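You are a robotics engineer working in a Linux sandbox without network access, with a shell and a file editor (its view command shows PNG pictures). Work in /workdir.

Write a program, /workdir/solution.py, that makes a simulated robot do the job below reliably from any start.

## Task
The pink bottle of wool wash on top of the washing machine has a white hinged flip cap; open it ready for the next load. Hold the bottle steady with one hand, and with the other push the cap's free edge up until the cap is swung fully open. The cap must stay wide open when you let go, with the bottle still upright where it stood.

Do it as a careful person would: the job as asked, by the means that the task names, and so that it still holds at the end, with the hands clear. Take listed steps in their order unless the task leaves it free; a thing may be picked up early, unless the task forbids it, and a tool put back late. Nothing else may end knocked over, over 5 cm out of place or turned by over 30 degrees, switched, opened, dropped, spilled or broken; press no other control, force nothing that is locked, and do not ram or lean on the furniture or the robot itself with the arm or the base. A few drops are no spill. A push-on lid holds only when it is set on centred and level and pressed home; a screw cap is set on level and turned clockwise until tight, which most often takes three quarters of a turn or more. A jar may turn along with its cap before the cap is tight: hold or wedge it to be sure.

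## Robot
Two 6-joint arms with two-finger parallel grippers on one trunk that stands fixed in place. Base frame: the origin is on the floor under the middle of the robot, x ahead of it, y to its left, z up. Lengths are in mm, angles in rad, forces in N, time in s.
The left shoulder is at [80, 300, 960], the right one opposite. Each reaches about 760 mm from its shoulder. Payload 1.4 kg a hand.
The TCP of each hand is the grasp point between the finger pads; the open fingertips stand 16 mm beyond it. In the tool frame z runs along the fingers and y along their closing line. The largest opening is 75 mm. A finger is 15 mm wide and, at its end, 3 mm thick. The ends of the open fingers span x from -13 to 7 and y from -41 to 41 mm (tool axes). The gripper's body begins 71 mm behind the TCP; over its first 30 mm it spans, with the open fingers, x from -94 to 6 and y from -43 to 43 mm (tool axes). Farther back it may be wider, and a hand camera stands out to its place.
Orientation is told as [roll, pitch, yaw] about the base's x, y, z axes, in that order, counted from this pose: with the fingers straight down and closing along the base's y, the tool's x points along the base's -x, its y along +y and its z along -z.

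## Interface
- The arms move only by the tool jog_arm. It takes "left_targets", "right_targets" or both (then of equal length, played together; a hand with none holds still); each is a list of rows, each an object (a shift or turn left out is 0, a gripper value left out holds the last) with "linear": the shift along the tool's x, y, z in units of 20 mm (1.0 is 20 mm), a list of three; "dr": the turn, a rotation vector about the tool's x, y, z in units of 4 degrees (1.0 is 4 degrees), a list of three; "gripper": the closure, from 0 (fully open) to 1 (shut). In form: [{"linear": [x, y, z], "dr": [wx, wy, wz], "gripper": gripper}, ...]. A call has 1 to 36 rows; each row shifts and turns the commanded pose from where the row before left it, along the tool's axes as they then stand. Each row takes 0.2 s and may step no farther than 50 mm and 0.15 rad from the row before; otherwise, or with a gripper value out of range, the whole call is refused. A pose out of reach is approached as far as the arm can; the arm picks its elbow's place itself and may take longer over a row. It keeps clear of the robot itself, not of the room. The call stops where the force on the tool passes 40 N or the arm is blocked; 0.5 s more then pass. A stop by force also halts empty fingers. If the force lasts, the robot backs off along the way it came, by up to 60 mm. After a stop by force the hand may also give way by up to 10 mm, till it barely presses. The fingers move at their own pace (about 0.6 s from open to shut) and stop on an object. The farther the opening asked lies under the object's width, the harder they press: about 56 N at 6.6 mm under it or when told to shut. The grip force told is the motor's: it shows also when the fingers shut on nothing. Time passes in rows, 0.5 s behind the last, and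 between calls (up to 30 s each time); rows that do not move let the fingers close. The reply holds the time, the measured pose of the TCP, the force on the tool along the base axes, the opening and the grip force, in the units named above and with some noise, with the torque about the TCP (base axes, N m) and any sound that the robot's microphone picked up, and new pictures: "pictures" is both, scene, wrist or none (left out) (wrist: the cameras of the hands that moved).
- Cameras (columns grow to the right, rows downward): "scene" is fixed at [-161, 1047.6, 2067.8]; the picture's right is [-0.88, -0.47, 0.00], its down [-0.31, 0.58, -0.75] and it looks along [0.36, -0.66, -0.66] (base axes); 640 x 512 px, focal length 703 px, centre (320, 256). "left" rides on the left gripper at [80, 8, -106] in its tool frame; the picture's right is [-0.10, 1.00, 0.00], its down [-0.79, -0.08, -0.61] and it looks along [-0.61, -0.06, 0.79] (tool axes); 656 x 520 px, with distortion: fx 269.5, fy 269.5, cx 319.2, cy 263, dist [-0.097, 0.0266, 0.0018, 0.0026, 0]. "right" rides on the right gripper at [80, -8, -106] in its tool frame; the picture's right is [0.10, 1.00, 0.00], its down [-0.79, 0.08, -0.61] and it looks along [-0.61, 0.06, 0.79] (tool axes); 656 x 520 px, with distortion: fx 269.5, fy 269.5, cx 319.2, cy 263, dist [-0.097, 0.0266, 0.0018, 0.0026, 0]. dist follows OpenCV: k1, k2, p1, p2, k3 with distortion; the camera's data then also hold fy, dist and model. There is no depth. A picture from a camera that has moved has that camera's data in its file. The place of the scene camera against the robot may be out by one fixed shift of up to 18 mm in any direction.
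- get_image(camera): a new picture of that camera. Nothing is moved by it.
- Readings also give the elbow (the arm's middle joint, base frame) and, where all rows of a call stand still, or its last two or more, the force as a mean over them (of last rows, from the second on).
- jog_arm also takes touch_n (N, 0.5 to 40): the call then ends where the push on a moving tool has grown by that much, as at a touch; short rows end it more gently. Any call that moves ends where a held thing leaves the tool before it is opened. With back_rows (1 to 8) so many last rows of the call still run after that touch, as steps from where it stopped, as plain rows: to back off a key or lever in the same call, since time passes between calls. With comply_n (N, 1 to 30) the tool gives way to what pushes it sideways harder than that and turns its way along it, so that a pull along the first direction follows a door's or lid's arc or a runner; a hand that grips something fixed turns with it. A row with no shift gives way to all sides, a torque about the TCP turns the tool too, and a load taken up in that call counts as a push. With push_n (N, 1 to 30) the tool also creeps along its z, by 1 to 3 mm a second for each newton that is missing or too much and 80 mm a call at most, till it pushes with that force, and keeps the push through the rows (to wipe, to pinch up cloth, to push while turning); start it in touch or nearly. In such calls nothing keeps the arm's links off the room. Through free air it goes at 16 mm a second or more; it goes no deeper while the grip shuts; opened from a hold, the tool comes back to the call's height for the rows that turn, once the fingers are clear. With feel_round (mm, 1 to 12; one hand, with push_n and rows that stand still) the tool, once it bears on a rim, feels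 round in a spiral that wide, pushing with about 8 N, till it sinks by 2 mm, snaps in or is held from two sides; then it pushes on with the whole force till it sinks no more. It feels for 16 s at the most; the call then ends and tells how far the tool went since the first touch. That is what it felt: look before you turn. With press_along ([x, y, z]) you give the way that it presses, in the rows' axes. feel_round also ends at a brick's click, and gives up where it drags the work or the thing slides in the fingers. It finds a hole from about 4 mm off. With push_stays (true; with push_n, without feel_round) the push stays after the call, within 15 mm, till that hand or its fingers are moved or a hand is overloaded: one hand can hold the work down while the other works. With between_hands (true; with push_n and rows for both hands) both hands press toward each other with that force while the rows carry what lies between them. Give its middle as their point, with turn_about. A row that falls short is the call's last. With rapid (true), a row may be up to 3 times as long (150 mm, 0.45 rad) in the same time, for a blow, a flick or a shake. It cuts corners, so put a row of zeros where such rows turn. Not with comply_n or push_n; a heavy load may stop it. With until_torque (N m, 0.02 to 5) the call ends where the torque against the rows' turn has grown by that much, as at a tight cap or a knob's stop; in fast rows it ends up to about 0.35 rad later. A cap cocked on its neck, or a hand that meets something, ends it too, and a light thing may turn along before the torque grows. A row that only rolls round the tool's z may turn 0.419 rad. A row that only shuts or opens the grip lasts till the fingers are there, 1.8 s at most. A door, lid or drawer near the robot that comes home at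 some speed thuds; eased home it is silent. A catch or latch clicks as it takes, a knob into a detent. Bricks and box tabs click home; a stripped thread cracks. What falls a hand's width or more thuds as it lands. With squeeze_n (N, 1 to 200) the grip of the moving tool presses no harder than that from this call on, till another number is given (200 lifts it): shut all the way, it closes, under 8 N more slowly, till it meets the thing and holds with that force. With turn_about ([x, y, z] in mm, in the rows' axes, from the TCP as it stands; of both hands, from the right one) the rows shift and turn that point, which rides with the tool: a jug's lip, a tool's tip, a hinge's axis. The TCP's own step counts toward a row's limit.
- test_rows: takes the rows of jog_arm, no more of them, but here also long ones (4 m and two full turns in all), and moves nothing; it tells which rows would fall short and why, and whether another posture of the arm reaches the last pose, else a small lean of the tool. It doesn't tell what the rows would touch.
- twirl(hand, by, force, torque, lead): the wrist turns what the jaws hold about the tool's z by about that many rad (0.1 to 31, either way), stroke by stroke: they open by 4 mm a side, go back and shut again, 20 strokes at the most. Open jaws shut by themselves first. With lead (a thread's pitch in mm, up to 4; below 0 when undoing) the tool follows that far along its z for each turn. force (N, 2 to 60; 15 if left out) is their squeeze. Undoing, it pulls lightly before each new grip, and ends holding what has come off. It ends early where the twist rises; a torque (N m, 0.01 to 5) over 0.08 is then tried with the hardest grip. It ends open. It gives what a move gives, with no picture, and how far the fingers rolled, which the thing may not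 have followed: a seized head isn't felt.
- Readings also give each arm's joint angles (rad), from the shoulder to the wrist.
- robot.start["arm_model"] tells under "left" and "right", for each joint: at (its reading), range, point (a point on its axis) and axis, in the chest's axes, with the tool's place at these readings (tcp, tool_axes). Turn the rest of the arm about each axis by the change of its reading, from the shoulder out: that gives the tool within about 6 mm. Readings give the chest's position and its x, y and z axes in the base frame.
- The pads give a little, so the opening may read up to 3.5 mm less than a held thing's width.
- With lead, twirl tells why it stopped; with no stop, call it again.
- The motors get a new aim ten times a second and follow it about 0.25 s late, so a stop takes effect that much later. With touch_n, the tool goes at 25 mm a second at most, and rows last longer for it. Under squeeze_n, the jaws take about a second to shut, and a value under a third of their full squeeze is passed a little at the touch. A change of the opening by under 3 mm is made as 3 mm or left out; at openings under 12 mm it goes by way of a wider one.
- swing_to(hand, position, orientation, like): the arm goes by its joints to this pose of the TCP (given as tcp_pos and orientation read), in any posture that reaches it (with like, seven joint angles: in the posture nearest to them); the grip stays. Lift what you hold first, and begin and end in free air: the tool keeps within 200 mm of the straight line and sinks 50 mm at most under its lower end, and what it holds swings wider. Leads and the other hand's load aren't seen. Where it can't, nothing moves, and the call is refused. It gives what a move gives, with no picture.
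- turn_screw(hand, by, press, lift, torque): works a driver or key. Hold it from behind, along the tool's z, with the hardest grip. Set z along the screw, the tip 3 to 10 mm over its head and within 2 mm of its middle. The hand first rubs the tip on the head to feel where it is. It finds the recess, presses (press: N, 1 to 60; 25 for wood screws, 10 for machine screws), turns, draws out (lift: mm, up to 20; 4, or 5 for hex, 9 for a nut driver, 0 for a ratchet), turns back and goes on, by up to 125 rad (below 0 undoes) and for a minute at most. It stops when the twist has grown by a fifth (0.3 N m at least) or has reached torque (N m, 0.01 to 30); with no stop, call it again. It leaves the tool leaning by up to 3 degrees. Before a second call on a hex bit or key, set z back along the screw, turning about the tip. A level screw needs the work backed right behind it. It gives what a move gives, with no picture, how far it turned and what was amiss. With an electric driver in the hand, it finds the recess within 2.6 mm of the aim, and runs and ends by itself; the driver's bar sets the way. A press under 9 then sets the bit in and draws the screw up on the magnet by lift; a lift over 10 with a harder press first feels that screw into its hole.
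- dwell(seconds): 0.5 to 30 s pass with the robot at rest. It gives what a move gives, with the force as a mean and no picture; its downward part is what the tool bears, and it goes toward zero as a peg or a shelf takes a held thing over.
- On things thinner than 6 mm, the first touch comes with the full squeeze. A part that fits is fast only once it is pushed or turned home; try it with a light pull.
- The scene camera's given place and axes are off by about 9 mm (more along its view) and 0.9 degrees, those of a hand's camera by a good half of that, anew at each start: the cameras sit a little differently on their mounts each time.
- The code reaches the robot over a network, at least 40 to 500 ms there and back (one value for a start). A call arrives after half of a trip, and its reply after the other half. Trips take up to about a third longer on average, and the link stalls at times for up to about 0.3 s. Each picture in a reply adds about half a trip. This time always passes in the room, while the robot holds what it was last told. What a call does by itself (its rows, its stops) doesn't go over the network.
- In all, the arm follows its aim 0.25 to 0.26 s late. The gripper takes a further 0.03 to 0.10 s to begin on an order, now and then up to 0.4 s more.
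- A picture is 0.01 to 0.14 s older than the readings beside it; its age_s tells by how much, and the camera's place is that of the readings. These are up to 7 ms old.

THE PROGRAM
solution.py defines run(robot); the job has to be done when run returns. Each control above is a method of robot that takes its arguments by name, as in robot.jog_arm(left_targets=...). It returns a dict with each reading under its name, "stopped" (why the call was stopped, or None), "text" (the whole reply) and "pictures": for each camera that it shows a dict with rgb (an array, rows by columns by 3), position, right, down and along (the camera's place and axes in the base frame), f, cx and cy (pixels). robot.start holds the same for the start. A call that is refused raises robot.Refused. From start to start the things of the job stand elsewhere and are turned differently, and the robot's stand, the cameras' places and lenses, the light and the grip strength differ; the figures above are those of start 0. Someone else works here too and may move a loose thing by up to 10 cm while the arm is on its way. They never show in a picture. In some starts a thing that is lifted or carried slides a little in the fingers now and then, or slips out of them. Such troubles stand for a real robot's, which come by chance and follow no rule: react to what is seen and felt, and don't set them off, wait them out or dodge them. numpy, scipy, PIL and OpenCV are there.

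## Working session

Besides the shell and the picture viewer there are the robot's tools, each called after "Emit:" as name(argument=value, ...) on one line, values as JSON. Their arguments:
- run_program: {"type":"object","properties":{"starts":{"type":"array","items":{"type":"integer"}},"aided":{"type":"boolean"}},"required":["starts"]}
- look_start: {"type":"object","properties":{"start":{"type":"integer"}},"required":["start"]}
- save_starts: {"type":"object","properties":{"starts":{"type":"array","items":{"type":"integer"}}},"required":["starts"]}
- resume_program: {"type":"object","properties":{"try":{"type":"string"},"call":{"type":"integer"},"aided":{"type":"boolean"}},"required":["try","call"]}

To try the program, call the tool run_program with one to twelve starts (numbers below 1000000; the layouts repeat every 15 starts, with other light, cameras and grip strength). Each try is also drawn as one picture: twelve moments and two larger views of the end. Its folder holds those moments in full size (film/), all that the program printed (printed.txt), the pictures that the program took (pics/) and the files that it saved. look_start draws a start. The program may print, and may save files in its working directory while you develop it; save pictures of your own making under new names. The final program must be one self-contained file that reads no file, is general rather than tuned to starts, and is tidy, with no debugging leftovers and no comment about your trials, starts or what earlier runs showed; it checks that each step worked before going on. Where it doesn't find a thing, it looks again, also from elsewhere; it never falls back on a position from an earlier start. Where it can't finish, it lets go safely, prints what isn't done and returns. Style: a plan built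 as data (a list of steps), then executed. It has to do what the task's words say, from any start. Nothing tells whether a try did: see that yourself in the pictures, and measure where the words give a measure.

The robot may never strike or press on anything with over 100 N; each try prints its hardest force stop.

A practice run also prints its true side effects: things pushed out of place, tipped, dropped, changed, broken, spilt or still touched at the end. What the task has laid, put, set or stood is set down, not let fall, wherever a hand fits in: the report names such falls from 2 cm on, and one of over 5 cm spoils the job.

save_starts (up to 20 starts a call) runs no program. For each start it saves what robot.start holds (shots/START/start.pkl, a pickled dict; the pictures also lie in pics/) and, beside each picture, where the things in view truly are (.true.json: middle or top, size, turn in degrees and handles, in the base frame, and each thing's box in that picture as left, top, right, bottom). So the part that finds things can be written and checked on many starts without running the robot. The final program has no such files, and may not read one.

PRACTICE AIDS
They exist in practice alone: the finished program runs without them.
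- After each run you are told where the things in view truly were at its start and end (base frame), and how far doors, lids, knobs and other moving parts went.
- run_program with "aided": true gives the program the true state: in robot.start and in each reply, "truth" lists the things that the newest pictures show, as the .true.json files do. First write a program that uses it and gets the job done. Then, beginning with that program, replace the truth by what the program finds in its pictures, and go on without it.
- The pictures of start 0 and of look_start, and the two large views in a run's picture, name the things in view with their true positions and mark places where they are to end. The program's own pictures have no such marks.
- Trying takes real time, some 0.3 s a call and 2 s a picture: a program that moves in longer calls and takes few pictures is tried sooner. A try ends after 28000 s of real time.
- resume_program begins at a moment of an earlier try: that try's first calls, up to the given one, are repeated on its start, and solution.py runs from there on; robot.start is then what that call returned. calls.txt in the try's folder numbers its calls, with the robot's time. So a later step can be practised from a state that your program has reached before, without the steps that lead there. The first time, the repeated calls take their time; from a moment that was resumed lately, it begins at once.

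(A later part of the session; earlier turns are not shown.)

```bash
cd /workdir && ls && cat build.sh && wc -l src/* && cat src/a_base.py src/d_hand.py
```

```text
build.sh
dev
pics
runs
shots
solution.py
src
start0
#!/bin/sh
cd /workdir; cat src/a_base.py src/b_vision.py src/c_plan.py src/d_hand.py src/e_steps.py > solution.py
[ "$1" = final ] || cat dev/harness.py "$@" >> solution.py
python -c "import ast;ast.parse(open('/workdir/solution.py').read())"
  134 src/a_base.py
  267 src/b_vision.py
  181 src/c_plan.py
  102 src/d_hand.py
  276 src/e_steps.py
  960 total
"""Open the flip cap of the pink wool wash bottle.

One hand holds the bottle down on the washing machine. The other sets one pad on the cap's free
edge, backs the hinge with the other pad, and pushes the edge up out of its catch; the first pad
alone then pushes it on over to the stop. The arms are soft and their readings are off by more
than the cap is thick, so each hand steers by where its own camera sees the bottle.

Lengths are in mm and poses are 4x4 matrices. The bottle's frame has its origin in the middle of
the foot, z up, and x toward the label and the cap's free edge.
"""
from collections import namedtuple
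from contextlib import suppress
from itertools import product

import cv2
import numpy as np
from numpy.linalg import inv, norm
from scipy.ndimage import map_coordinates
from scipy.optimize import least_squares
from scipy.spatial.distance import cdist
from scipy.spatial.transform import Rotation

UP = np.array([0.0, 0.0, 1.0])
FINGERS_DOWN = np.diag([-1.0, 1.0, -1.0])
SIDES = {"left": 1, "right": -1}

# The machine and the bottle.
MACHINE_TOP = 850.0
HALF_WIDTHS = np.array([23.0, 31.0])
PROFILE_Z = [-0.6, 30.0, 60.0, 90.0, 124.3, 139.0]
PROFILE_SCALE = [0.875, 0.96, 0.992, 0.97, 0.96, 0.672]
LABEL_Z, LABEL_SPAN = (23.7, 104.2), 1.04
CAP_RADIUS, COLLAR_Z, LID_Z = 16.0, (139.0, 154.0), (155.0, 159.6)
HINGE = np.array([-CAP_RADIUS, 0.0, LID_Z[0]])
UNLATCHED, LIFTED, OPEN_ENOUGH, WIDE_OPEN = 25.0, 42.0, 122.0, 130.0  # the lid's angle, degrees

# The hands and arms. The third joint reading is a dummy.
TIP_CORNER = np.array([6.0, 0.0, 16.0])
TIP_SPACING, FULL_OPENING, CAP_OPENING = 80.2, 75.0, 46.0
WRIST = np.array([-44.0, 0.0, -166.0])
POSTURE = np.array([0.4, 0.2, 0.0, 2.2, -0.3, 1.57, 0.0])
JOINT_SLACK = np.radians([0.2, 0.8, 0.0, 0.6, 0.5, 0.4, 0.35])
JOINT_GIVE = 1 / np.array([80, 80, np.inf, 80, 20, 10, 10]) / 1000  # rad per N mm


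class Trouble(Exception):
    """A step did not work."""


class Slipped(Trouble):
    """What the fingers held has left them."""


# ---------------------------------------------------------------- geometry

def frame(axes=np.eye(3), origin=(0, 0, 0)):
    pose = np.eye(4)
    pose[:3, :3], pose[:3, 3] = axes, origin
    return pose


def shift(x=0.0, y=0.0, z=0.0):
    return frame(origin=(x, y, z))


def turn(rotvec, about=(0, 0, 0)):
    axes = cv2.Rodrigues(np.array(rotvec, float))[0]
    return frame(axes, about - axes @ about)


def rotvec(pose):
    return Rotation.from_matrix(pose[:3, :3]).as_rotvec()


def apply(pose, points):
    return np.asarray(points) @ pose[:3, :3].T + pose[:3, 3]


def pointing(heading, pitch):
    """Fingers along a heading and dipped by pitch (degrees), with the camera hanging below."""
    along_x = frame([[0, 0, 1], [0, 1, 0], [-1, 0, 0]])
    return turn(UP * np.radians(heading)) @ turn([0, np.radians(pitch), 0]) @ along_x


def swing(angle):
    """The lid's motion about its hinge, for an angle in degrees."""
    return turn([0, -np.radians(angle), 0], HINGE)


def ring(half_widths, z, around=np.linspace(0, 2 * np.pi, 72, endpoint=False)):
    flat = np.c_[np.cos(around), np.sin(around)] * half_widths
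    return np.c_[flat, np.broadcast_to(z, len(flat))]


BODY = np.vstack([ring(HALF_WIDTHS * k, z) for z, k in zip(PROFILE_Z, PROFILE_SCALE)])
COLLAR = np.vstack([ring(CAP_RADIUS, z) for z in COLLAR_Z])
LID = np.vstack([ring(CAP_RADIUS, z) for z in LID_Z])
TAB = np.array([[x, y, z] for x in (13, 20.5) for y in (-6, 6) for z in (157.3, 159.5)])


class Chain:
    """One arm's kinematics."""

    def __init__(self, model, chest):
        self.zero = np.array(model["at"])
        self.low, self.high = np.array(model["range"]).T
        self.points, self.axes = np.add(model["point"], chest), np.array(model["axis"])
        tool_axes = Rotation.from_matrix(np.transpose(model["tool_axes"])).as_matrix()
        self.tool = frame(tool_axes, np.add(model["tcp"], chest))

    def forward(self, joints):
        """The tool's pose, a point on each joint's axis, and the Jacobian."""
        pose, points, axes = np.eye(4), [], []
        for point, axis, angle in zip(self.points, self.axes, joints - self.zero):
            points.append(apply(pose, point))
            axes.append(pose[:3, :3] @ axis)
            pose = pose @ turn(axis * angle, point)
        pose = pose @ self.tool
        jacobian = np.c_[np.cross(axes, pose[:3, 3] - points), axes].T * (JOINT_GIVE > 0)
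        return pose, points, jacobian

    def reach(self, goal, joints=POSTURE):
        """Joint angles for a pose of the tool, or None."""
        weights = np.array([1 / 300] * 3 + [1] * 3)
        for _ in range(25):
            pose, _, jacobian = self.forward(joints)
            error = np.r_[goal[:3, 3] - pose[:3, 3], rotvec(goal @ inv(pose))] * weights
            if norm(error) < 2e-4:
                return joints
            jacobian = jacobian * weights[:, None]
            step = np.linalg.solve(jacobian.T @ jacobian + 1e-3 * np.eye(7), jacobian.T @ error)
            joints = np.clip(joints + step / max(1, 2 * abs(step).max()), self.low, self.high)
        return None


# ---------------------------------------------------------------- moving

class Hand:
    """One arm: its readings, the pose it was last told (aim), and where it sees the bottle."""

    def __init__(self, robot, side, readings):
        self.robot, self.side, self.readings = robot, side, readings
        self.chain = Chain(readings["arm_model"][side], readings["chest position"])
        self.home = shift(280, SIDES[side] * 250, 1040) @ pointing(0, 85)
        self.aim = self.pose()
        self.partner = self.eye_error = None
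        self.grip = self.stations = self.station = self.bottle = None

    def read(self, name):
        return np.array(self.readings[f"{self.side}_{name}"])

    def pose(self):
        axes = Rotation.from_euler("xyz", self.read("orientation")).as_matrix() @ FINGERS_DOWN
        return frame(axes, self.read("tcp_pos"))

    def balls(self):
        return arm_balls(self.chain, self.read("joint angles"), self.read("opening"))

    def jog(self, rows, **options):
        for first in range(0, len(rows), 36):
            reply = self.robot.jog_arm(**{f"{self.side}_targets": rows[first:first + 36]}, **options)
            self.readings.update(reply)
            hitch = reply["stopped"] or next((key for key in reply if "out of reach" in key), None)
            if reply["stopped"]:
                self.partner.aim = self.partner.pose()
            if hitch:
                self.aim = self.pose()
                raise (Slipped if "left the tool" in hitch else Trouble)(f"{self.side} arm: {hitch}")

    def follow(self, aims, stride=30.0, twist=0.12, least=1):
        """Lead the aim through these poses, by so many mm and rad a row at most."""
        rows = []
        for aim in aims:
            way, spin = aim[:3, 3] - self.aim[:3, 3], rotvec(inv(self.aim) @ aim)
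            count = max(least, 1 + int(max(norm(way) / stride, norm(spin) / twist)))
            for i in range(count):
                axes = (self.aim @ turn(spin * i / count))[:3, :3]
                rows.append({"linear": (way @ axes / count / 20).tolist(),
                             "dr": (np.degrees(spin) / count / 4).tolist()})
            self.aim = aim
        self.jog(rows)

    def set_opening(self, opening):
        self.jog([{"gripper": 1 - opening / FULL_OPENING}, {}])

    def squeeze(self, force):
        self.jog([{"gripper": 1.0}, {}, {}], squeeze_n=force)
        return self.read("opening")

    def joints_for(self, pose):
        joints = self.chain.reach(pose, self.read("joint angles"))
        if joints is None:
            raise Trouble(f"a place is out of the {self.side} arm's reach")
        return joints

    def aim_for(self, joints):
        return self.chain.forward(np.clip(joints, self.chain.low, self.chain.high))[0]

    def settle(self, goal, stride=10.0, within=1.0, attempts=10):
        """Bring the readings to a pose. Each joint is led against its friction, less once it overshoots."""
        wanted, carry, boldness = self.joints_for(goal), 0, np.ones(7)
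        left = wanted - self.joints_for(self.pose())
        for _ in range(attempts):
            lead = boldness * np.clip(1.5 * left, -0.6 * JOINT_SLACK, 0.6 * JOINT_SLACK)
            self.follow([self.aim_for(wanted + lead + carry)], stride, least=3)
            if norm((self.pose() - goal)[:3, 3]) < within:
                break
            left = wanted - self.joints_for(self.pose())
            boldness[left * lead < 0] *= 0.6
            carry = np.clip(carry + left / 2, -2 * JOINT_SLACK, 2 * JOINT_SLACK)

    def bear_down(self, force):
        jacobian = self.chain.forward(self.read("joint angles"))[2]
        bend = -force * jacobian[2] * JOINT_GIVE
        bend += np.clip(bend, -JOINT_SLACK / 2, JOINT_SLACK / 2)
        self.follow([self.aim_for(self.joints_for(self.pose()) + bend)], stride=8)

    def relax(self):
        self.follow([self.pose()], stride=8)

    def look(self):
        picture = self.robot.get_image(camera=self.side)["pictures"][self.side]
        return View(picture, 0 * UP if self.eye_error is None else self.pose()[:3, :3] @ self.eye_error)

    def place_camera(self, views):
        """Find where the camera really sits from where the open fingertips show in its pictures."""
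        view, pose = views[-1], self.pose()
        bright = np.max([each.bright for each in views], axis=0)
        expected = view.project(apply(pose, TIP_CORNER + [[0, -39, 0], [0, 39, 0]]))
        rays = np.array([view.ray(find_fingertip(bright, near, outward))
                         for near, outward in zip(expected, (-1, 1))]) @ pose[:3, :3]
        lengths, misfit = np.linalg.lstsq(np.c_[-rays[0], rays[1]], [0, TIP_SPACING, 0], rcond=None)[:2]
        error = TIP_CORNER - apply(inv(pose), view.eye) - lengths @ rays / 2
        if misfit[0] < 2.5 ** 2 and norm(error) < 25:
            self.eye_error = error
```

```bash
cd /workdir && cat src/e_steps.py
```

```text
# ---------------------------------------------------------------- the steps

# Where the hands look from: ahead, to the side, height (mm), turn inward and dip (degrees).
LOOKOUTS = [(382, 115, 1100, 30, 50), (400, 130, 1150, 15, 55), (330, 200, 1100, 45, 45)]
FINGER_LOOKOUTS = [(330, 170, 1060, 20, 75), (350, 140, 1080, 10, 70), (370, 120, 1060, 30, 80)]

# How far a sighting may be out when the next is made: mm along x, y, z and rad about them.
DOUBT_FAR = (30, 30, 20, 0.05, 0.05, 0.06)
DOUBT_NEAR = (6, 6, 4, 0.015, 0.015, 0.001)

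HOLD_SQUEEZE, LID_SQUEEZE = 60, 60  # N
ATTEMPTS = 4


class Job:
    """What the steps share: the hands, their roles, and what is known of the bottle and its lid."""

    def __init__(self, robot):
        readings = dict(robot.start)
        left, right = self.hands = [Hand(robot, side, readings) for side in SIDES]
        left.partner, right.partner = right, left
        self.roles = {}
        self.bottle = None
        self.lid_angle = 0.0

    def travel(self, hand, goal):
        bottle = next(pose for pose in (hand.bottle, self.bottle, shift(1e4)) if pose is not None)
        route = choose_route(hand.chain, hand.read("joint angles"), goal, bottle, hand.partner.balls())
        hand.follow(route, 45, 0.14)

    def look_from(self, hand, lookout):
        ahead, aside, height, inward, dip = lookout
        sign = SIDES[hand.side]
        self.travel(hand, shift(ahead, sign * aside, height) @ pointing(-sign * inward, dip))
        return hand.look()

    def sight(self, hand, doubt=DOUBT_NEAR, leeway=20, lid_shut=True):
        """Update where this hand has the bottle; it may be off by leeway mm without having moved."""
        view = hand.look()
        guess = centre_on_pink(view, hand.bottle) if doubt is DOUBT_FAR else hand.bottle
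        seen = fit_edges(view, guess, doubt, lid_shut and self.lid_angle < 10)
        moved = norm(apply(seen, FIT_PIVOT) - apply(hand.bottle, FIT_PIVOT))
        if likeness(view, seen) < 0.6 or moved > leeway:
            raise Trouble("the bottle is not where it was seen before")
        hand.bottle = seen
        return view, seen

    def measure_lid(self, sightings):
        self.lid_angle = LID_ANGLES[sum(lid_scores(*sighting) for sighting in sightings).argmax()]


def raise_hands(job):
    for hand in job.hands:
        if hand.read("opening") < FULL_OPENING - 1:
            hand.set_opening(FULL_OPENING)
        hand.follow([hand.home])


def place_cameras(job):
    for hand in job.hands:
        views = [hand.look()] if hand.eye_error is None else []
        for lookout in FINGER_LOOKOUTS:
            if hand.eye_error is None:
                views.append(job.look_from(hand, lookout))
                hand.place_camera(views)
        if hand.eye_error is None:
            raise Trouble(f"the {hand.side} camera doesn't show the fingertips")


def survey(job):
    for lookout in LOOKOUTS:
        views = [job.look_from(hand, lookout) for hand in job.hands]
        with suppress(Trouble):
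            sightings = find_bottle(views)
            break
    else:
        raise Trouble("the pink bottle is not in sight from anywhere")
    for hand, seen in zip(job.hands, sightings):
        hand.bottle = seen
    mean = np.mean(sightings, axis=0)
    job.bottle = standing(*mean[:2, 3], facing_of(mean))


def share_out(job):
    grips = choose_grips({hand.side: hand.chain for hand in job.hands}, job.bottle)
    for role, grip, layout in zip(("holder", "opener"), grips, (holder_stations, opener_stations)):
        hand = job.roles[role] = next(each for each in job.hands if each.side == grip.side)
        hand.grip, hand.stations = grip, layout(grip)
    opener = job.roles["opener"]
    job.travel(opener, opener.home)


def come_beside(job, role):
    hand = job.roles[role]
    job.travel(hand, job.bottle @ hand.stations.above)
    hand.station = "above"
    sightings = [job.sight(hand, DOUBT_FAR, 30)]
    for hand.station, doubt in (("before", DOUBT_FAR), ("beside", DOUBT_NEAR)):
        hand.settle(hand.bottle @ getattr(hand.stations, hand.station), 16, within=3)
        sightings.append(job.sight(hand, doubt))
    if role == "opener":
        job.measure_lid(sightings)


def move_in(job, role, sink=0.0):
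    """Go the last bit, and correct until the hand's camera has it in its place."""
    hand = job.roles[role]
    job.sight(hand)
    hand.station, place = "work", shift(z=-sink) @ hand.stations.work
    for _ in range(4):
        hand.settle(hand.bottle @ place, 8)
        job.sight(hand)
        miss = norm((hand.pose() - hand.bottle @ place)[:3, 3])
        if miss < 1.8:
            break
    if miss > 5:
        raise Trouble(f"the {hand.side} hand stays {miss:.0f} mm from its place")


def hold_bottle(job):
    if not 38 < job.roles["holder"].squeeze(HOLD_SQUEEZE) < 68:
        raise Trouble("the fingers did not close on the bottle")


def roll_lid_up(job):
    """With a pad on the free edge and one behind the hinge, turn the hand about the hinge.

    The catch tips the bottle along with its lid, so the hand pulls against that as it goes.
    """
    opener = job.roles["opener"]
    if not 27 < opener.squeeze(LID_SQUEEZE) < 36:
        raise Slipped("the pads did not meet the lid's rim")
    upright, start = opener.bottle, inv(opener.bottle) @ opener.pose()
    angle = pull = 0.0
    for _ in range(24):
        opener.follow([upright @ shift(x=pull) @ swing(angle) @ start], stride=3, twist=0.05)
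        job.sight(opener, lid_shut=False)
        lean = np.degrees(rotvec(inv(upright) @ opener.bottle)[1])
        if abs(lean) > 7:
            break
        if angle >= LIFTED:
            return
        pull = np.clip(pull - 2.5 * (lean - np.clip(lean, -0.5, 0.5)), 0, 30)
        if abs(lean) < 2:
            angle = min(angle + (3 if angle < 24 else 6), LIFTED)
    opener.follow([upright @ start], stride=3, twist=0.03)
    raise Slipped("the bottle tips along with its lid")


def lift_free_edge(job, effort):
    opener = job.roles["opener"]
    job.roles["holder"].bear_down(18 + 2 * effort)
    opener.set_opening(CAP_OPENING)
    opener.settle(opener.bottle @ backed_off(opener.grip, opener.stations.work), within=2)
    move_in(job, "opener", sink=(0.5, 2.5, -1.5)[effort])
    with suppress(Slipped):
        roll_lid_up(job)
    opener.relax()
    opener.set_opening(CAP_OPENING)
    sightings = [job.sight(opener, leeway=30)]
    opener.settle(opener.bottle @ push_path(opener.grip, LIFTED)[0], 5, within=2.5)
    job.measure_lid(sightings + [job.sight(opener)])


def push_wide_open(job, effort):
    opener = job.roles["opener"]
    path = push_path(opener.grip, min(job.lid_angle, 105), 3 + 2.5 * effort)
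    if opener.station != "work":
        opener.set_opening(CAP_OPENING)
        opener.settle(opener.bottle @ backed_off(opener.grip, path[0]), within=2)
        opener.station = "work"
    for pose in path:
        opener.settle(opener.bottle @ pose, 5, within=2, attempts=3)
    sightings = []
    for pose in (OFF_LID @ pose, backed_off(opener.grip, OFF_LID @ pose)):
        opener.settle(opener.bottle @ pose, 8, within=3)
        sightings.append(job.sight(opener))
    job.measure_lid(sightings)


def open_as_far_as(job, angle, stroke):
    """Make the stroke, with more effort each time, until the lid is seen at that angle."""
    for effort in range(3):
        if job.lid_angle < angle:
            stroke(job, effort)
    if job.lid_angle < angle:
        raise Trouble(f"the cap stays at {job.lid_angle:.0f} degrees")


def let_go(job, role, opening):
    hand = job.roles.get(role)
    if hand and hand.station == "work" and hand.read("opening") < opening - 4:
        hand.relax()
        hand.set_opening(opening)


def draw_back(job, role, station):
    """Take the hand back the way it came, as far as that station."""
    hand, names = job.roles.get(role), Stations._fields
    while hand and hand.station and names.index(hand.station) > names.index(station):
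        previous = names[names.index(hand.station) - 1]
        hand.settle(hand.bottle @ getattr(hand.stations, previous), 14, within=4, attempts=4)
        hand.station = previous


def leave_cap(job):
    opener = job.roles.get("opener")
    if opener and opener.station == "work":
        pose = inv(opener.bottle) @ opener.pose()
        if norm(pose[:3, 3] - HINGE) < 45:
            opener.settle(opener.bottle @ backed_off(opener.grip, pose), 8, within=4, attempts=3)
        opener.settle(opener.bottle @ opener.stations.before, 12, within=4, attempts=4)
        opener.station = "before"


def inspect(job):
    sightings = []
    for hand in job.hands:
        held = hand.bottle
        sightings.append(job.sight(hand, DOUBT_FAR, 35))
        if hand.bottle[:3, 2] @ held[:3, 2] < np.cos(np.radians(12)):
            raise Trouble("the bottle is not upright")
    job.measure_lid(sightings)
    if job.lid_angle < OPEN_ENOUGH:
        raise Trouble(f"the cap is open by only {job.lid_angle:.0f} degrees")


def go_home(job, role):
    hand = job.roles.get(role)
    if hand and hand.station in (None, "above"):
        job.travel(hand, hand.home)
        hand.station = None


# Each step: what it does, the function that does and checks it, and that function's arguments.
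OPEN_CAP = [
    ("raise both hands", raise_hands),
    ("check the cameras against the fingertips", place_cameras),
    ("find the bottle", survey),
    ("choose which hand holds and which opens", share_out),
    ("bring the holding hand beside the bottle", come_beside, "holder"),
    ("bring the opening hand beside the cap", come_beside, "opener"),
    ("put the holding hand round the bottle", move_in, "holder"),
    ("hold the bottle steady", hold_bottle),
    ("push the cap's free edge up", open_as_far_as, UNLATCHED, lift_free_edge),
    ("push the cap fully open", open_as_far_as, OPEN_ENOUGH, push_wide_open),
]
LET_GO = [
    ("let go of the cap", let_go, "opener", CAP_OPENING),
    ("take the opening hand off the cap", leave_cap),
    ("let go of the bottle", let_go, "holder", FULL_OPENING),
    ("draw the holding hand back", draw_back, "holder", "above"),
    ("draw the opening hand back", draw_back, "opener", "above"),
]
STAND_CLEAR = [
    ("take the opening hand away", go_home, "opener"),
    ("take the holding hand away", go_home, "holder"),
]
PLAN = OPEN_CAP + LET_GO + [("see that the cap stays open and the bottle upright", inspect)] + STAND_CLEAR


def run(robot):
    job = Job(robot)
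    for _ in range(ATTEMPTS):
        try:
            for name, step, *arguments in PLAN:
                step(job, *arguments)
            print("The cap is wide open and the bottle stands upright.")
            return
        except (Trouble, robot.Refused) as trouble:
            print(f"Could not {name}: {trouble}.")
        for _, step, *arguments in LET_GO + STAND_CLEAR:
            with suppress(Trouble, robot.Refused):
                step(job, *arguments)
    print(f"Not done: {name}. The cap was last seen open by {job.lid_angle:.0f} of {WIDE_OPEN:.0f} degrees.")
```

```bash
cd /workdir && cat src/c_plan.py
```

```text
# ---------------------------------------------------------------- choosing the grips

# A hand comes at the bottle from an azimuth with its fingers dipped by pitch, both in degrees.
# The azimuth and the place of its shoulder are in the bottle's frame.
Grip = namedtuple("Grip", "side azimuth pitch shoulder cost balls")
Stations = namedtuple("Stations", "above before beside work")
OFF_LID = shift(7, 0, 6)


def detour(azimuth, shoulder):
    return (np.degrees(np.arctan2(shoulder[1], shoulder[0])) - azimuth + 180) % 360 - 180


def stations(grip, work, standoff):
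    """A hand's poses in the bottle's frame, from above the cap's height down to its work."""
    def at(distance, height, toward_shoulder, dip):
        azimuth = grip.azimuth + toward_shoulder * detour(grip.azimuth, grip.shoulder)
        return (turn(UP * np.radians(azimuth)) @ shift(distance, 0, height)
                @ pointing(180, grip.pitch + dip * (40 - grip.pitch)))
    x, y, z = apply(work, [0, 0, -standoff])
    return Stations(above=at(max(95, norm(grip.shoulder[:2]) - 520), 220, 0.6, 1),
                    before=at(np.hypot(x, y) + 30, 0.75 * z + 58, 0.3, 0.45),
                    beside=at(np.hypot(x, y), z + 4, 0.05, 0.08), work=work)


def holder_stations(grip):
    work = turn(UP * np.radians(grip.azimuth)) @ shift(9, 0, 108) @ pointing(180, grip.pitch)
    return stations(grip, work, 42)


def opener_stations(grip):
    """At work the lid's free edge and its hinge lie between the tips of the pads."""
    depth = 9.5 - 2.5 * np.cos(np.radians(grip.pitch))
    work = shift(z=LID_Z[1]) @ pointing(grip.azimuth + 180, grip.pitch) @ shift(0.5, 0, -depth)
    return stations(grip, work, 32)


def push_pose(grip, angle, lever, bite):
    """The open hand's pose that sets its front pad against the lid at this angle.

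    The pad stands level with the spot that is lever mm from the hinge, bite mm past first touch.
    """
    pinch = opener_stations(grip).work
    pose = shift(*apply(swing(angle), HINGE + [lever, 0, 0]) - UP * LID_Z[1]) @ pinch
    lid = np.vstack([LID] + [ring(radius, LID_Z[0]) for radius in np.arange(CAP_RADIUS)])
    x, y, z = apply(inv(pose) @ swing(angle), lid).T
    on_pad = (x < TIP_CORNER[0]) & (z < TIP_CORNER[2]) & (z - x < TIP_CORNER.sum())
    front = np.sign(pinch[0, 1])
    return pose @ shift(y=front * ((front * y[on_pad]).max() - bite - CAP_OPENING / 2))


def push_path(grip, start, last_bite=3):
    """Poses that carry the free edge from the start angle to the stop; the pad rises ahead of it."""
    def lever(angle):
        return np.interp(angle, [0, 42, 55, 70, 130], [24, 24, 27, 28, 27])
    angles = np.linspace(start, WIDE_OPEN, 2 + int((WIDE_OPEN - start) / 16))
    bites = [0] + [1] * (len(angles) - 2) + [last_bite]
    return ([push_pose(grip, start, lever(start), -5)]
            + [push_pose(grip, angle, lever(angle), bite) for angle, bite in zip(angles, bites)])


def backed_off(grip, pose):
    """The pose drawn back along the fingers; a steep hand also dips less, to spare the wrist."""
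    return pose @ shift(z=-26) @ turn([0, -0.4 * np.radians(max(grip.pitch - 40, 0)), 0])


def beads(start, end, radii, count):
    return np.c_[np.linspace(start, end, count), np.linspace(*np.broadcast_to(radii, 2), count)]


def hand_balls(opening):
    """Balls (x, y, z, radius) that cover the hand and its camera, in the tool frame."""
    balls = [beads([-44, 0, -185], [-44, 0, -115], 32, 4), beads([0, 0, -115], [88, 0, -116], (8, 18), 5)]
    for x, z in ((-83, -60), (-63, -50), (-43, -28), (-22, -6), (0, 13)):
        thick = 4 + (13 - z) / 8
        balls.append(beads([x, -38, -81], [x, 38, -81], 13, 5))
        balls += [beads([x, s * (opening / 2 + thick - 1), z], [x, s * (opening / 2 + 14), -62],
                        (thick, 14), 2 + (z + 62) // 10) for s in (-1, 1)]
    return np.vstack(balls)


def arm_balls(chain, joints, opening):
    pose, points, jacobian = chain.forward(joints)
    hand, wrist = hand_balls(opening), apply(pose, WRIST)
    motor = jacobian[3:, 5] * np.sign(jacobian[3:, 5] @ (points[5] - wrist))
    return np.vstack([np.c_[apply(pose, hand[:, :3]), hand[:, 3]], beads(points[3], points[4], (70, 42), 6),
                      beads(points[4], wrist, 40, 3), beads(wrist, wrist + 70 * motor, 38, 3)])


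def gap(some, others):
    return (cdist(some[:, :3], others[:, :3]) - some[:, 3:] - others[:, 3]).min()


def top_gap(balls):
    return (balls[:, 2] - balls[:, 3]).min() - MACHINE_TOP


def dryer_gap(balls, bottle):
    """The distance from the space over the dryer to the left, where the basket stands."""
    short = np.array([385, max(260, bottle[1, 3] + 210)]) - balls[:, :2]
    return (norm(short.clip(min=0), axis=1) + short.max(1).clip(max=0) - balls[:, 3]).min()


def shortfall(value, wanted, unit):
    return (max(0, wanted - value) / unit) ** 2


def rate_grip(grip, chain, bottle, on_the_way, at_work):
    """The grip with its cost and the room it takes at work, or None where the arm can't do it."""
    joints, margins, balls = POSTURE, [], []
    for pose, opening in [(pose, FULL_OPENING) for pose in on_the_way] + at_work:
        joints = chain.reach(bottle @ pose, joints)
        if joints is None:
            return None
        margins.append(np.minimum(joints - chain.low, chain.high - joints)[JOINT_GIVE > 0].min())
        balls.append(arm_balls(chain, joints, opening))
    cost = (shortfall(np.degrees(min(margins)), 12, 4) + shortfall(top_gap(np.vstack(balls)), 30, 15)
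            + shortfall(dryer_gap(np.vstack(balls), bottle), 25, 15))
    balls = np.vstack(balls[len(on_the_way):])
    balls[:, 3] += np.minimum(0.08 * norm(balls[:, :3] - apply(bottle, UP * 150), axis=1), 12)
    return grip._replace(cost=grip.cost + cost, balls=balls)


def choose_grips(chains, bottle):
    """The holding and the opening grip that suit the arms and leave each other room."""
    holds, opens = [], []
    for (side, chain), azimuth in product(chains.items(), range(0, 360, 10)):
        shoulder, askew = apply(inv(bottle), chain.points[0]), abs(azimuth % 180 - 90)
        if abs(detour(azimuth, shoulder)) > 90:
            continue
        for pitch in (7, 13):
            grip = Grip(side, azimuth, pitch, shoulder, min(askew, 45) / 90, None)
            *way, work = holder_stations(grip)
            holds.append(rate_grip(grip, chain, bottle, way, [(work, 2 * norm(HALF_WIDTHS * work[:2, 1]))]))
        for pitch in range(5, 81, 12) if askew <= 40 else ():
            grip = Grip(side, azimuth, pitch, shoulder, (askew / 25) ** 2, None)
            *way, work = opener_stations(grip)
            last = push_pose(grip, WIDE_OPEN, 27, 3)
            poses = [work, swing(LIFTED / 2) @ work, swing(LIFTED) @ work, last, backed_off(grip, OFF_LID @ last)]
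            opens.append(rate_grip(grip, chain, bottle, way, [(pose, CAP_OPENING) for pose in poses]))

    pairs = [(a, b) for a, b in product(filter(None, holds), filter(None, opens)) if a.side != b.side]
    best, lowest = None, 25
    for hold, opening in sorted(pairs, key=lambda pair: pair[0].cost + pair[1].cost):
        if hold.cost + opening.cost >= lowest:
            break
        cost = hold.cost + opening.cost + shortfall(gap(hold.balls, opening.balls), 10, 5)
        if cost < lowest:
            best, lowest = (hold, opening), cost
    if best is None:
        raise Trouble("the two hands can't both get at the bottle where it stands")
    return best


def choose_route(chain, joints, goal, bottle, other_arm):
    """Poses along a way to the goal that keeps off the bottle, the machines and the other arm."""
    column = beads(bottle[:3, 3], bottle[:3, 3] + UP * 150, 32, 6)

    def room(angles):
        balls = arm_balls(chain, angles, FULL_OPENING)
        return min(gap(balls, column) - 40, top_gap(balls) - 40, gap(balls, other_arm) - 35,
                   dryer_gap(balls, bottle) - 25, 0)

    end = chain.reach(goal)
    if end is None:
        raise Trouble("a place for the hand is out of reach")
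    lifts = [shift(z=80), shift(x=-70, z=80)]
    exits = [[]] + [[chain.reach(lift @ chain.forward(joints)[0], joints)] for lift in lifts]
    entries = [[]] + [[chain.reach(lift @ goal, end)] for lift in lifts]
    routes = []
    for stops in ([joints] + a + b + [end] for a, b in product(exits, entries)):
        if all(stop is not None for stop in stops):
            way = np.vstack([np.linspace(a, b, int(abs(b - a).max() / 0.07) + 2)[1:]
                             for a, b in zip(stops, stops[1:])])
            routes.append((min(map(room, way)), way))
    least, way = max(routes, key=lambda route: route[0] - 0.2 * len(route[1]))
    if least < min(room(joints), room(end)) - 20:
        raise Trouble("there is no clear way for the hand")
    return [chain.forward(angles)[0] for angles in way]
```

```bash
cd /workdir && cat src/b_vision.py
```

```text
# ---------------------------------------------------------------- seeing

PINK, LABEL, CAP = 1, 2, 3
FIT_PIVOT = np.array([0.0, 0.0, 130.0])
LID_ANGLES = np.arange(0, WIDE_OPEN + 1, 2.5)


class View:
    """A hand camera's picture, with how pink each pixel is beside the machine's white top."""

    def __init__(self, picture, eye_error):
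        self.eye = picture["position"] + eye_error
        axes = [picture[name] for name in ("right", "down", "along")]
        self.axes = Rotation.from_matrix(axes).as_matrix()
        self.lens = np.array([[picture["f"], 0, picture["cx"]],
                              [0, picture.get("fy", picture["f"]), picture["cy"]], [0, 0, 1]])
        self.distortion = np.array(picture.get("dist", np.zeros(5)), float)
        self.rgb = cv2.GaussianBlur(picture["rgb"].astype(np.float32), (0, 0), 0.8)

        logs, grey = np.log(self.rgb + 8), self.rgb.mean(2)
        machine = (grey > np.percentile(grey, 75)) & (self.rgb.max(2) < 250)
        machine[len(grey) // 3:] = False
        if machine.any():
            logs -= np.median(logs[machine] - logs[machine][:, 1:2], axis=0)
        red, blue = logs[..., 0] - logs[..., 1], logs[..., 2] - logs[..., 1]
        self.bright = grey / np.float32(np.percentile(grey, 80))
        self.pink = np.clip((blue + 0.7 * red) / 0.22, 0, 1)
        self.pink *= (red > 0.03) & (red - blue < 0.42) & (self.bright > 0.2)

    def flatten(self, points):
        local = (points - self.eye) @ self.axes.T
        return local[:, :2] / np.maximum(local[:, 2:], 1)

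    def project(self, points):
        x, y = self.flatten(points).clip(-2, 2).T
        k1, k2, p1, p2, k3 = self.distortion
        r2 = x * x + y * y
        k = 1 + r2 * (k1 + r2 * (k2 + r2 * k3)) + 2 * p1 * y + 2 * p2 * x
        return np.c_[x * k + p2 * r2, y * k + p1 * r2] @ self.lens[:2, :2] + self.lens[:2, 2]

    def ray(self, pixel):
        flat = cv2.undistortPoints(np.array([[pixel]], float), self.lens, self.distortion)
        return np.r_[flat.ravel(), 1] @ self.axes


def peek(image, pixels, how=cv2.INTER_LINEAR):
    return cv2.remap(image, pixels.astype(np.float32), None, how, borderMode=cv2.BORDER_REPLICATE)


def silhouette(view, bottle, points):
    flat = view.flatten(apply(bottle, points)).astype(np.float32) * 1000
    return points[cv2.convexHull(flat, returnPoints=False).ravel()]


def outlines(view, bottle, lid_shut):
    """The bottle's parts from back to front, as (kind, outline in the bottle's frame)."""
    eye = apply(inv(bottle), view.eye)
    body = [(PINK, silhouette(view, bottle, BODY))]
    around = np.linspace(-LABEL_SPAN, LABEL_SPAN, 41)
    around = around[ring(1 / HALF_WIDTHS, 0, around) @ eye > 0.97]
    if len(around) > 1:
        rows = np.array([ring(HALF_WIDTHS * np.interp(z, PROFILE_Z, PROFILE_SCALE) + 0.85, z, around)
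                         for z in np.linspace(*LABEL_Z, 8)])
        body.append((LABEL, np.vstack([rows[0], rows[1:-1, -1], rows[-1, ::-1], rows[-2:0:-1, 0]])))
    pieces = [np.vstack([COLLAR, LID]), TAB] if lid_shut else [COLLAR]
    cap = [(CAP, silhouette(view, bottle, piece)) for piece in pieces]
    return body + cap if eye[2] > COLLAR_Z[0] else cap + body


def paint(view, bottle, parts):
    image = np.zeros(view.pink.shape, np.uint8)
    for kind, outline in parts:
        corners = np.round(view.project(apply(bottle, outline)) * 8).astype(np.int32)
        cv2.fillPoly(image, [corners], kind, shift=3)
    return image


def along_outline(view, bottle, outline, spacing):
    """Evenly spaced points of an outline, with their pixels and outward normals."""
    outline = np.vstack([outline, outline[:1]])
    corners = view.project(apply(bottle, outline))
    sides = np.diff(corners, axis=0)
    lengths = norm(sides, axis=1) + 1e-9
    starts = np.r_[0, np.cumsum(lengths)]
    at = np.arange(0.5, starts[-1], spacing)
    points = np.transpose([np.interp(at, starts, column) for column in outline.T])
    sense = np.sign(cv2.contourArea(corners.astype(np.float32), True))
    normals = sense * sides[:, ::-1] * [1, -1] / lengths[:, None]
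    return points, view.project(apply(bottle, points)), normals[np.searchsorted(starts, at) - 1]


def across(pixels, normals, offsets):
    return pixels[:, None] + normals[:, None] * np.reshape(offsets, (-1, 1))


def visible_edges(view, bottle, lid_shut):
    """Points of the edges that should show: place, pixel, normal, and which way pink ends."""
    parts = outlines(view, bottle, lid_shut)
    painted, behind, found = paint(view, bottle, parts), [0], []
    for kind, outline in parts:
        points, pixels, normals = along_outline(view, bottle, outline, 2 if kind == CAP else 3)
        if len(points):
            inside, outside = peek(painted, across(pixels, normals, [-1.8, 2.2]), cv2.INTER_NEAREST).T
            keep = (inside == kind) & (outside != kind) & np.isin(outside, behind)
            keep &= ((pixels > 3) & (pixels < np.array(painted.shape[::-1]) - 4)).all(1)
            pink_ends = (inside == PINK) * 1 - (outside == PINK)
            found.append([a[keep] for a in (points, pixels, normals, pink_ends)])
        behind.append(kind)
    if sum(len(part[0]) for part in found) < 20:
        raise Trouble("the bottle is out of the picture")
    return [np.concatenate(column) for column in zip(*found)]


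def find_edges(view, pixels, normals, pink_ends, window):
    """How far along each normal the picture has such an edge, and whether it has one."""
    offsets = np.arange(-window - 2, window + 2.01, 0.5)
    lines = across(pixels, normals, offsets)
    colour, pink, offsets = peek(view.rgb, lines), peek(view.pink, lines), offsets[4:-4]
    slope = norm(colour[:, 6:-2] - colour[:, 2:-6], axis=2)
    before, after, way = pink[:, :-8], pink[:, 8:], pink_ends[:, None]
    suits = np.where(way != 0, np.clip(((before - after) * way - 0.25) / 0.3, 0, 1),
                     np.maximum(before, after) < 0.5)
    score = (slope * suits * np.exp(-0.5 * (offsets / window) ** 2))[:, 1:-1]
    score *= (slope[:, 1:-1] >= slope[:, :-2]) & (slope[:, 1:-1] > slope[:, 2:])
    best, rows = score.argmax(1) + 1, np.arange(len(pixels))
    a, b, c = (slope[rows, best + k] for k in (-1, 0, 1))
    exact = offsets[best] + 0.25 * (a - c) / np.minimum(a - 2 * b + c, -1e-6)
    return exact, score.max(1) > np.where(pink_ends != 0, 6, 14)


def fit_edges(view, guess, doubt, lid_shut=True, windows=(14, 10, 6, 4, 3, 2.5)):
    """The pose that puts the bottle's edges on the picture's; doubt is the guess's, mm and rad."""
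    def varied(change):
        return shift(*change[:3]) @ turn(change[3:], apply(guess, FIT_PIVOT)) @ guess

    def misses(change):
        off = view.project(apply(varied(change), points)) - pixels
        off, scale = ((off * normals).sum(1) - offsets)[good], window / 4
        return np.r_[np.sign(off) * scale * np.sqrt(np.log1p((off / scale) ** 2)), change / doubt]

    change = np.zeros(6)
    for window in windows:
        points, pixels, normals, pink_ends = visible_edges(view, varied(change), lid_shut)
        offsets, good = find_edges(view, pixels, normals, pink_ends, window)
        good &= (pink_ends != 0) | (window < 5)
        change = least_squares(misses, change, x_scale=doubt, max_nfev=12).x
    return varied(change)


def pink_patches(view):
    """Masks of the picture's pink patches, the largest first."""
    pink = cv2.morphologyEx(np.uint8(view.pink > 0.6), cv2.MORPH_OPEN, np.ones((3, 3)))
    _, labels, stats, _ = cv2.connectedComponentsWithStats(pink)
    areas = stats[1:, cv2.CC_STAT_AREA]
    masks = [labels == i + 1 for i in np.argsort(-areas)[:6] if areas[i] > 25]
    return [mask for mask in masks if np.percentile(view.pink[mask], 75) > 0.8]


def middle(mask):
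    moments = cv2.moments(cv2.convexHull(cv2.findNonZero(np.uint8(mask))))
    return np.array([moments["m10"], moments["m01"]]) / max(moments["m00"], 1)


def centre_on_pink(view, guess):
    """The guess, moved across the line of sight until it covers the pink patches near it."""
    waist = apply(guess, UP * 70)
    scale = view.lens[0, 0] / norm(waist - view.eye)
    patches = [mask for mask in pink_patches(view) if mask.sum() > 60 * scale ** 2
               and norm(np.cross(waist - view.eye, (ray := view.ray(middle(mask))))) < 125 * norm(ray)]
    if not patches:
        raise Trouble("no bottle shows where it should be")
    seen = view.ray(middle(np.any(patches, axis=0)))
    for _ in range(3):
        drawn = paint(view, guess, outlines(view, guess, True)) == PINK
        if not drawn.any():
            raise Trouble("the bottle is out of the picture")
        guess = shift(*((waist - view.eye) @ view.axes[2] * (seen - view.ray(middle(drawn))))) @ guess
    return guess


def likeness(view, bottle):
    """Overlap, 0 to 1, of the pink that should show and the pink that does; fingers don't count."""
    painted = paint(view, bottle, outlines(view, bottle, True))
    near = cv2.dilate(painted, np.ones((15, 15))) > 0
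    seen = view.pink[near] > 0.5
    drawn = (painted[near] == PINK) & (seen | (view.bright[near] > 0.45))
    return (seen & drawn).sum() / max((seen | drawn).sum(), 0.5 * (painted == PINK).sum(), 1)


def standing(x, y, facing):
    return shift(x, y, MACHINE_TOP) @ turn(UP * facing)


def facing_of(bottle):
    return np.arctan2(bottle[1, 0], bottle[0, 0])


def search_view(view, facings):
    """For each way the bottle may face, its best pose in this view and how well that matches."""
    for patch in pink_patches(view):
        ray = view.ray(middle(patch))
        x, y, _ = view.eye + ray * (MACHINE_TOP + 70 - view.eye[2]) / min(ray[2], -1e-3)
        if not (300 < x < 900 and abs(y) < 400):
            continue
        try:
            ray = apply(centre_on_pink(view, standing(x, y, 0)), UP * 70) - view.eye
            x, y, _ = view.eye + ray * (MACHINE_TOP + 70 - view.eye[2]) / ray[2]
            poses = [fit_edges(view, centre_on_pink(view, standing(x, y, facing)),
                               (40, 40, 12, 0.05, 0.05, 0.003), windows=(10, 6, 4, 2.5))
                     for facing in facings]
        except Trouble:
            continue
        scores = np.array([likeness(view, pose) for pose in poses])
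        if scores.max() > 0.65:
            return poses, scores
    raise Trouble("the pink bottle is not in sight")


def find_bottle(views):
    """The bottle's pose as each view has it, facing the way that suits them all."""
    results = [search_view(view, np.radians(np.arange(0, 360, 10))) for view in views]
    best = sum(scores for _, scores in results).argmax()
    return [fit_edges(view, poses[best], (20, 20, 12, 0.05, 0.05, 0.1), windows=(4, 3, 2.5))
            for view, (poses, _) in zip(views, results)]


def lid_scores(view, bottle):
    """For each of LID_ANGLES, how much of the lid's outline lies on edges that run its way."""
    logs = np.log(view.rgb + 8)
    slopes = [cv2.Sobel(logs, -1, *order, scale=1 / 8) for order in ((1, 0), (0, 1))]
    covered = cv2.dilate(paint(view, bottle, outlines(view, bottle, False)), np.ones((5, 5)))
    nudges = np.mgrid[-2:3, -2:3].reshape(2, -1).T * 200 / norm(apply(bottle, HINGE) - view.eye)
    scores = []
    for angle in LID_ANGLES:
        lid = bottle @ swing(angle)
        _, pixels, normals = along_outline(view, lid, silhouette(view, lid, LID), 1.5)
        shows = peek(covered, pixels[:, None], cv2.INTER_NEAREST)[:, 0] == 0
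        dx, dy = (peek(slope, pixels[:, None] + nudges) for slope in slopes)
        nx, ny = normals.T[..., None, None]
        sharp, askew = norm(dx * nx + dy * ny, axis=2), norm(dx * ny - dy * nx, axis=2)
        fits = np.clip((sharp - 2.5 * askew) / (sharp + 0.03), 0, 1)[shows]
        scores.append((fits.sum(0) / (len(fits) + 8)).max())
    return np.array(scores)


def find_fingertip(bright, near, outward):
    """The pixel of a dark finger's tip, which points up in the picture."""
    grid = np.mgrid[-26:27, -26:27].reshape(2, -1).T[:, None] + np.round(near)
    down = np.arange(4.0, 22.0, 2.0)

    def mean(x, y):
        return peek(bright, grid + np.c_[np.multiply(x, outward), y]).mean(1)

    def edge(start, way, low, high):
        steps = np.arange(low, high, 0.1)
        a, b = (map_coordinates(bright, (start + np.outer(steps + d, way)).T[::-1]) for d in (-0.7, 0.7))
        return steps[(b - a).argmax()]

    inside = np.maximum(mean(0.3 * down - 1, down), mean([0, 0], [3, 4]))
    around = [mean(5.5 + 0.8 * down, down), mean(-6.5 - 0.25 * down, down), mean([-2, 0, 2], [-3] * 3)]
    tip = grid[(np.min(around, 0) + 0.3 * np.mean(around, 0) - 1.3 * inside).argmax(), 0]
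    for _ in range(2):
        tip[1] -= edge(tip, [0, -1], -3, 3)
        tip[0] += (edge(tip + [0, 2.5], [1, 0], 0, 7) - edge(tip + [0, 2.5], [-1, 0], 0, 7)) / 2
    return tip
```

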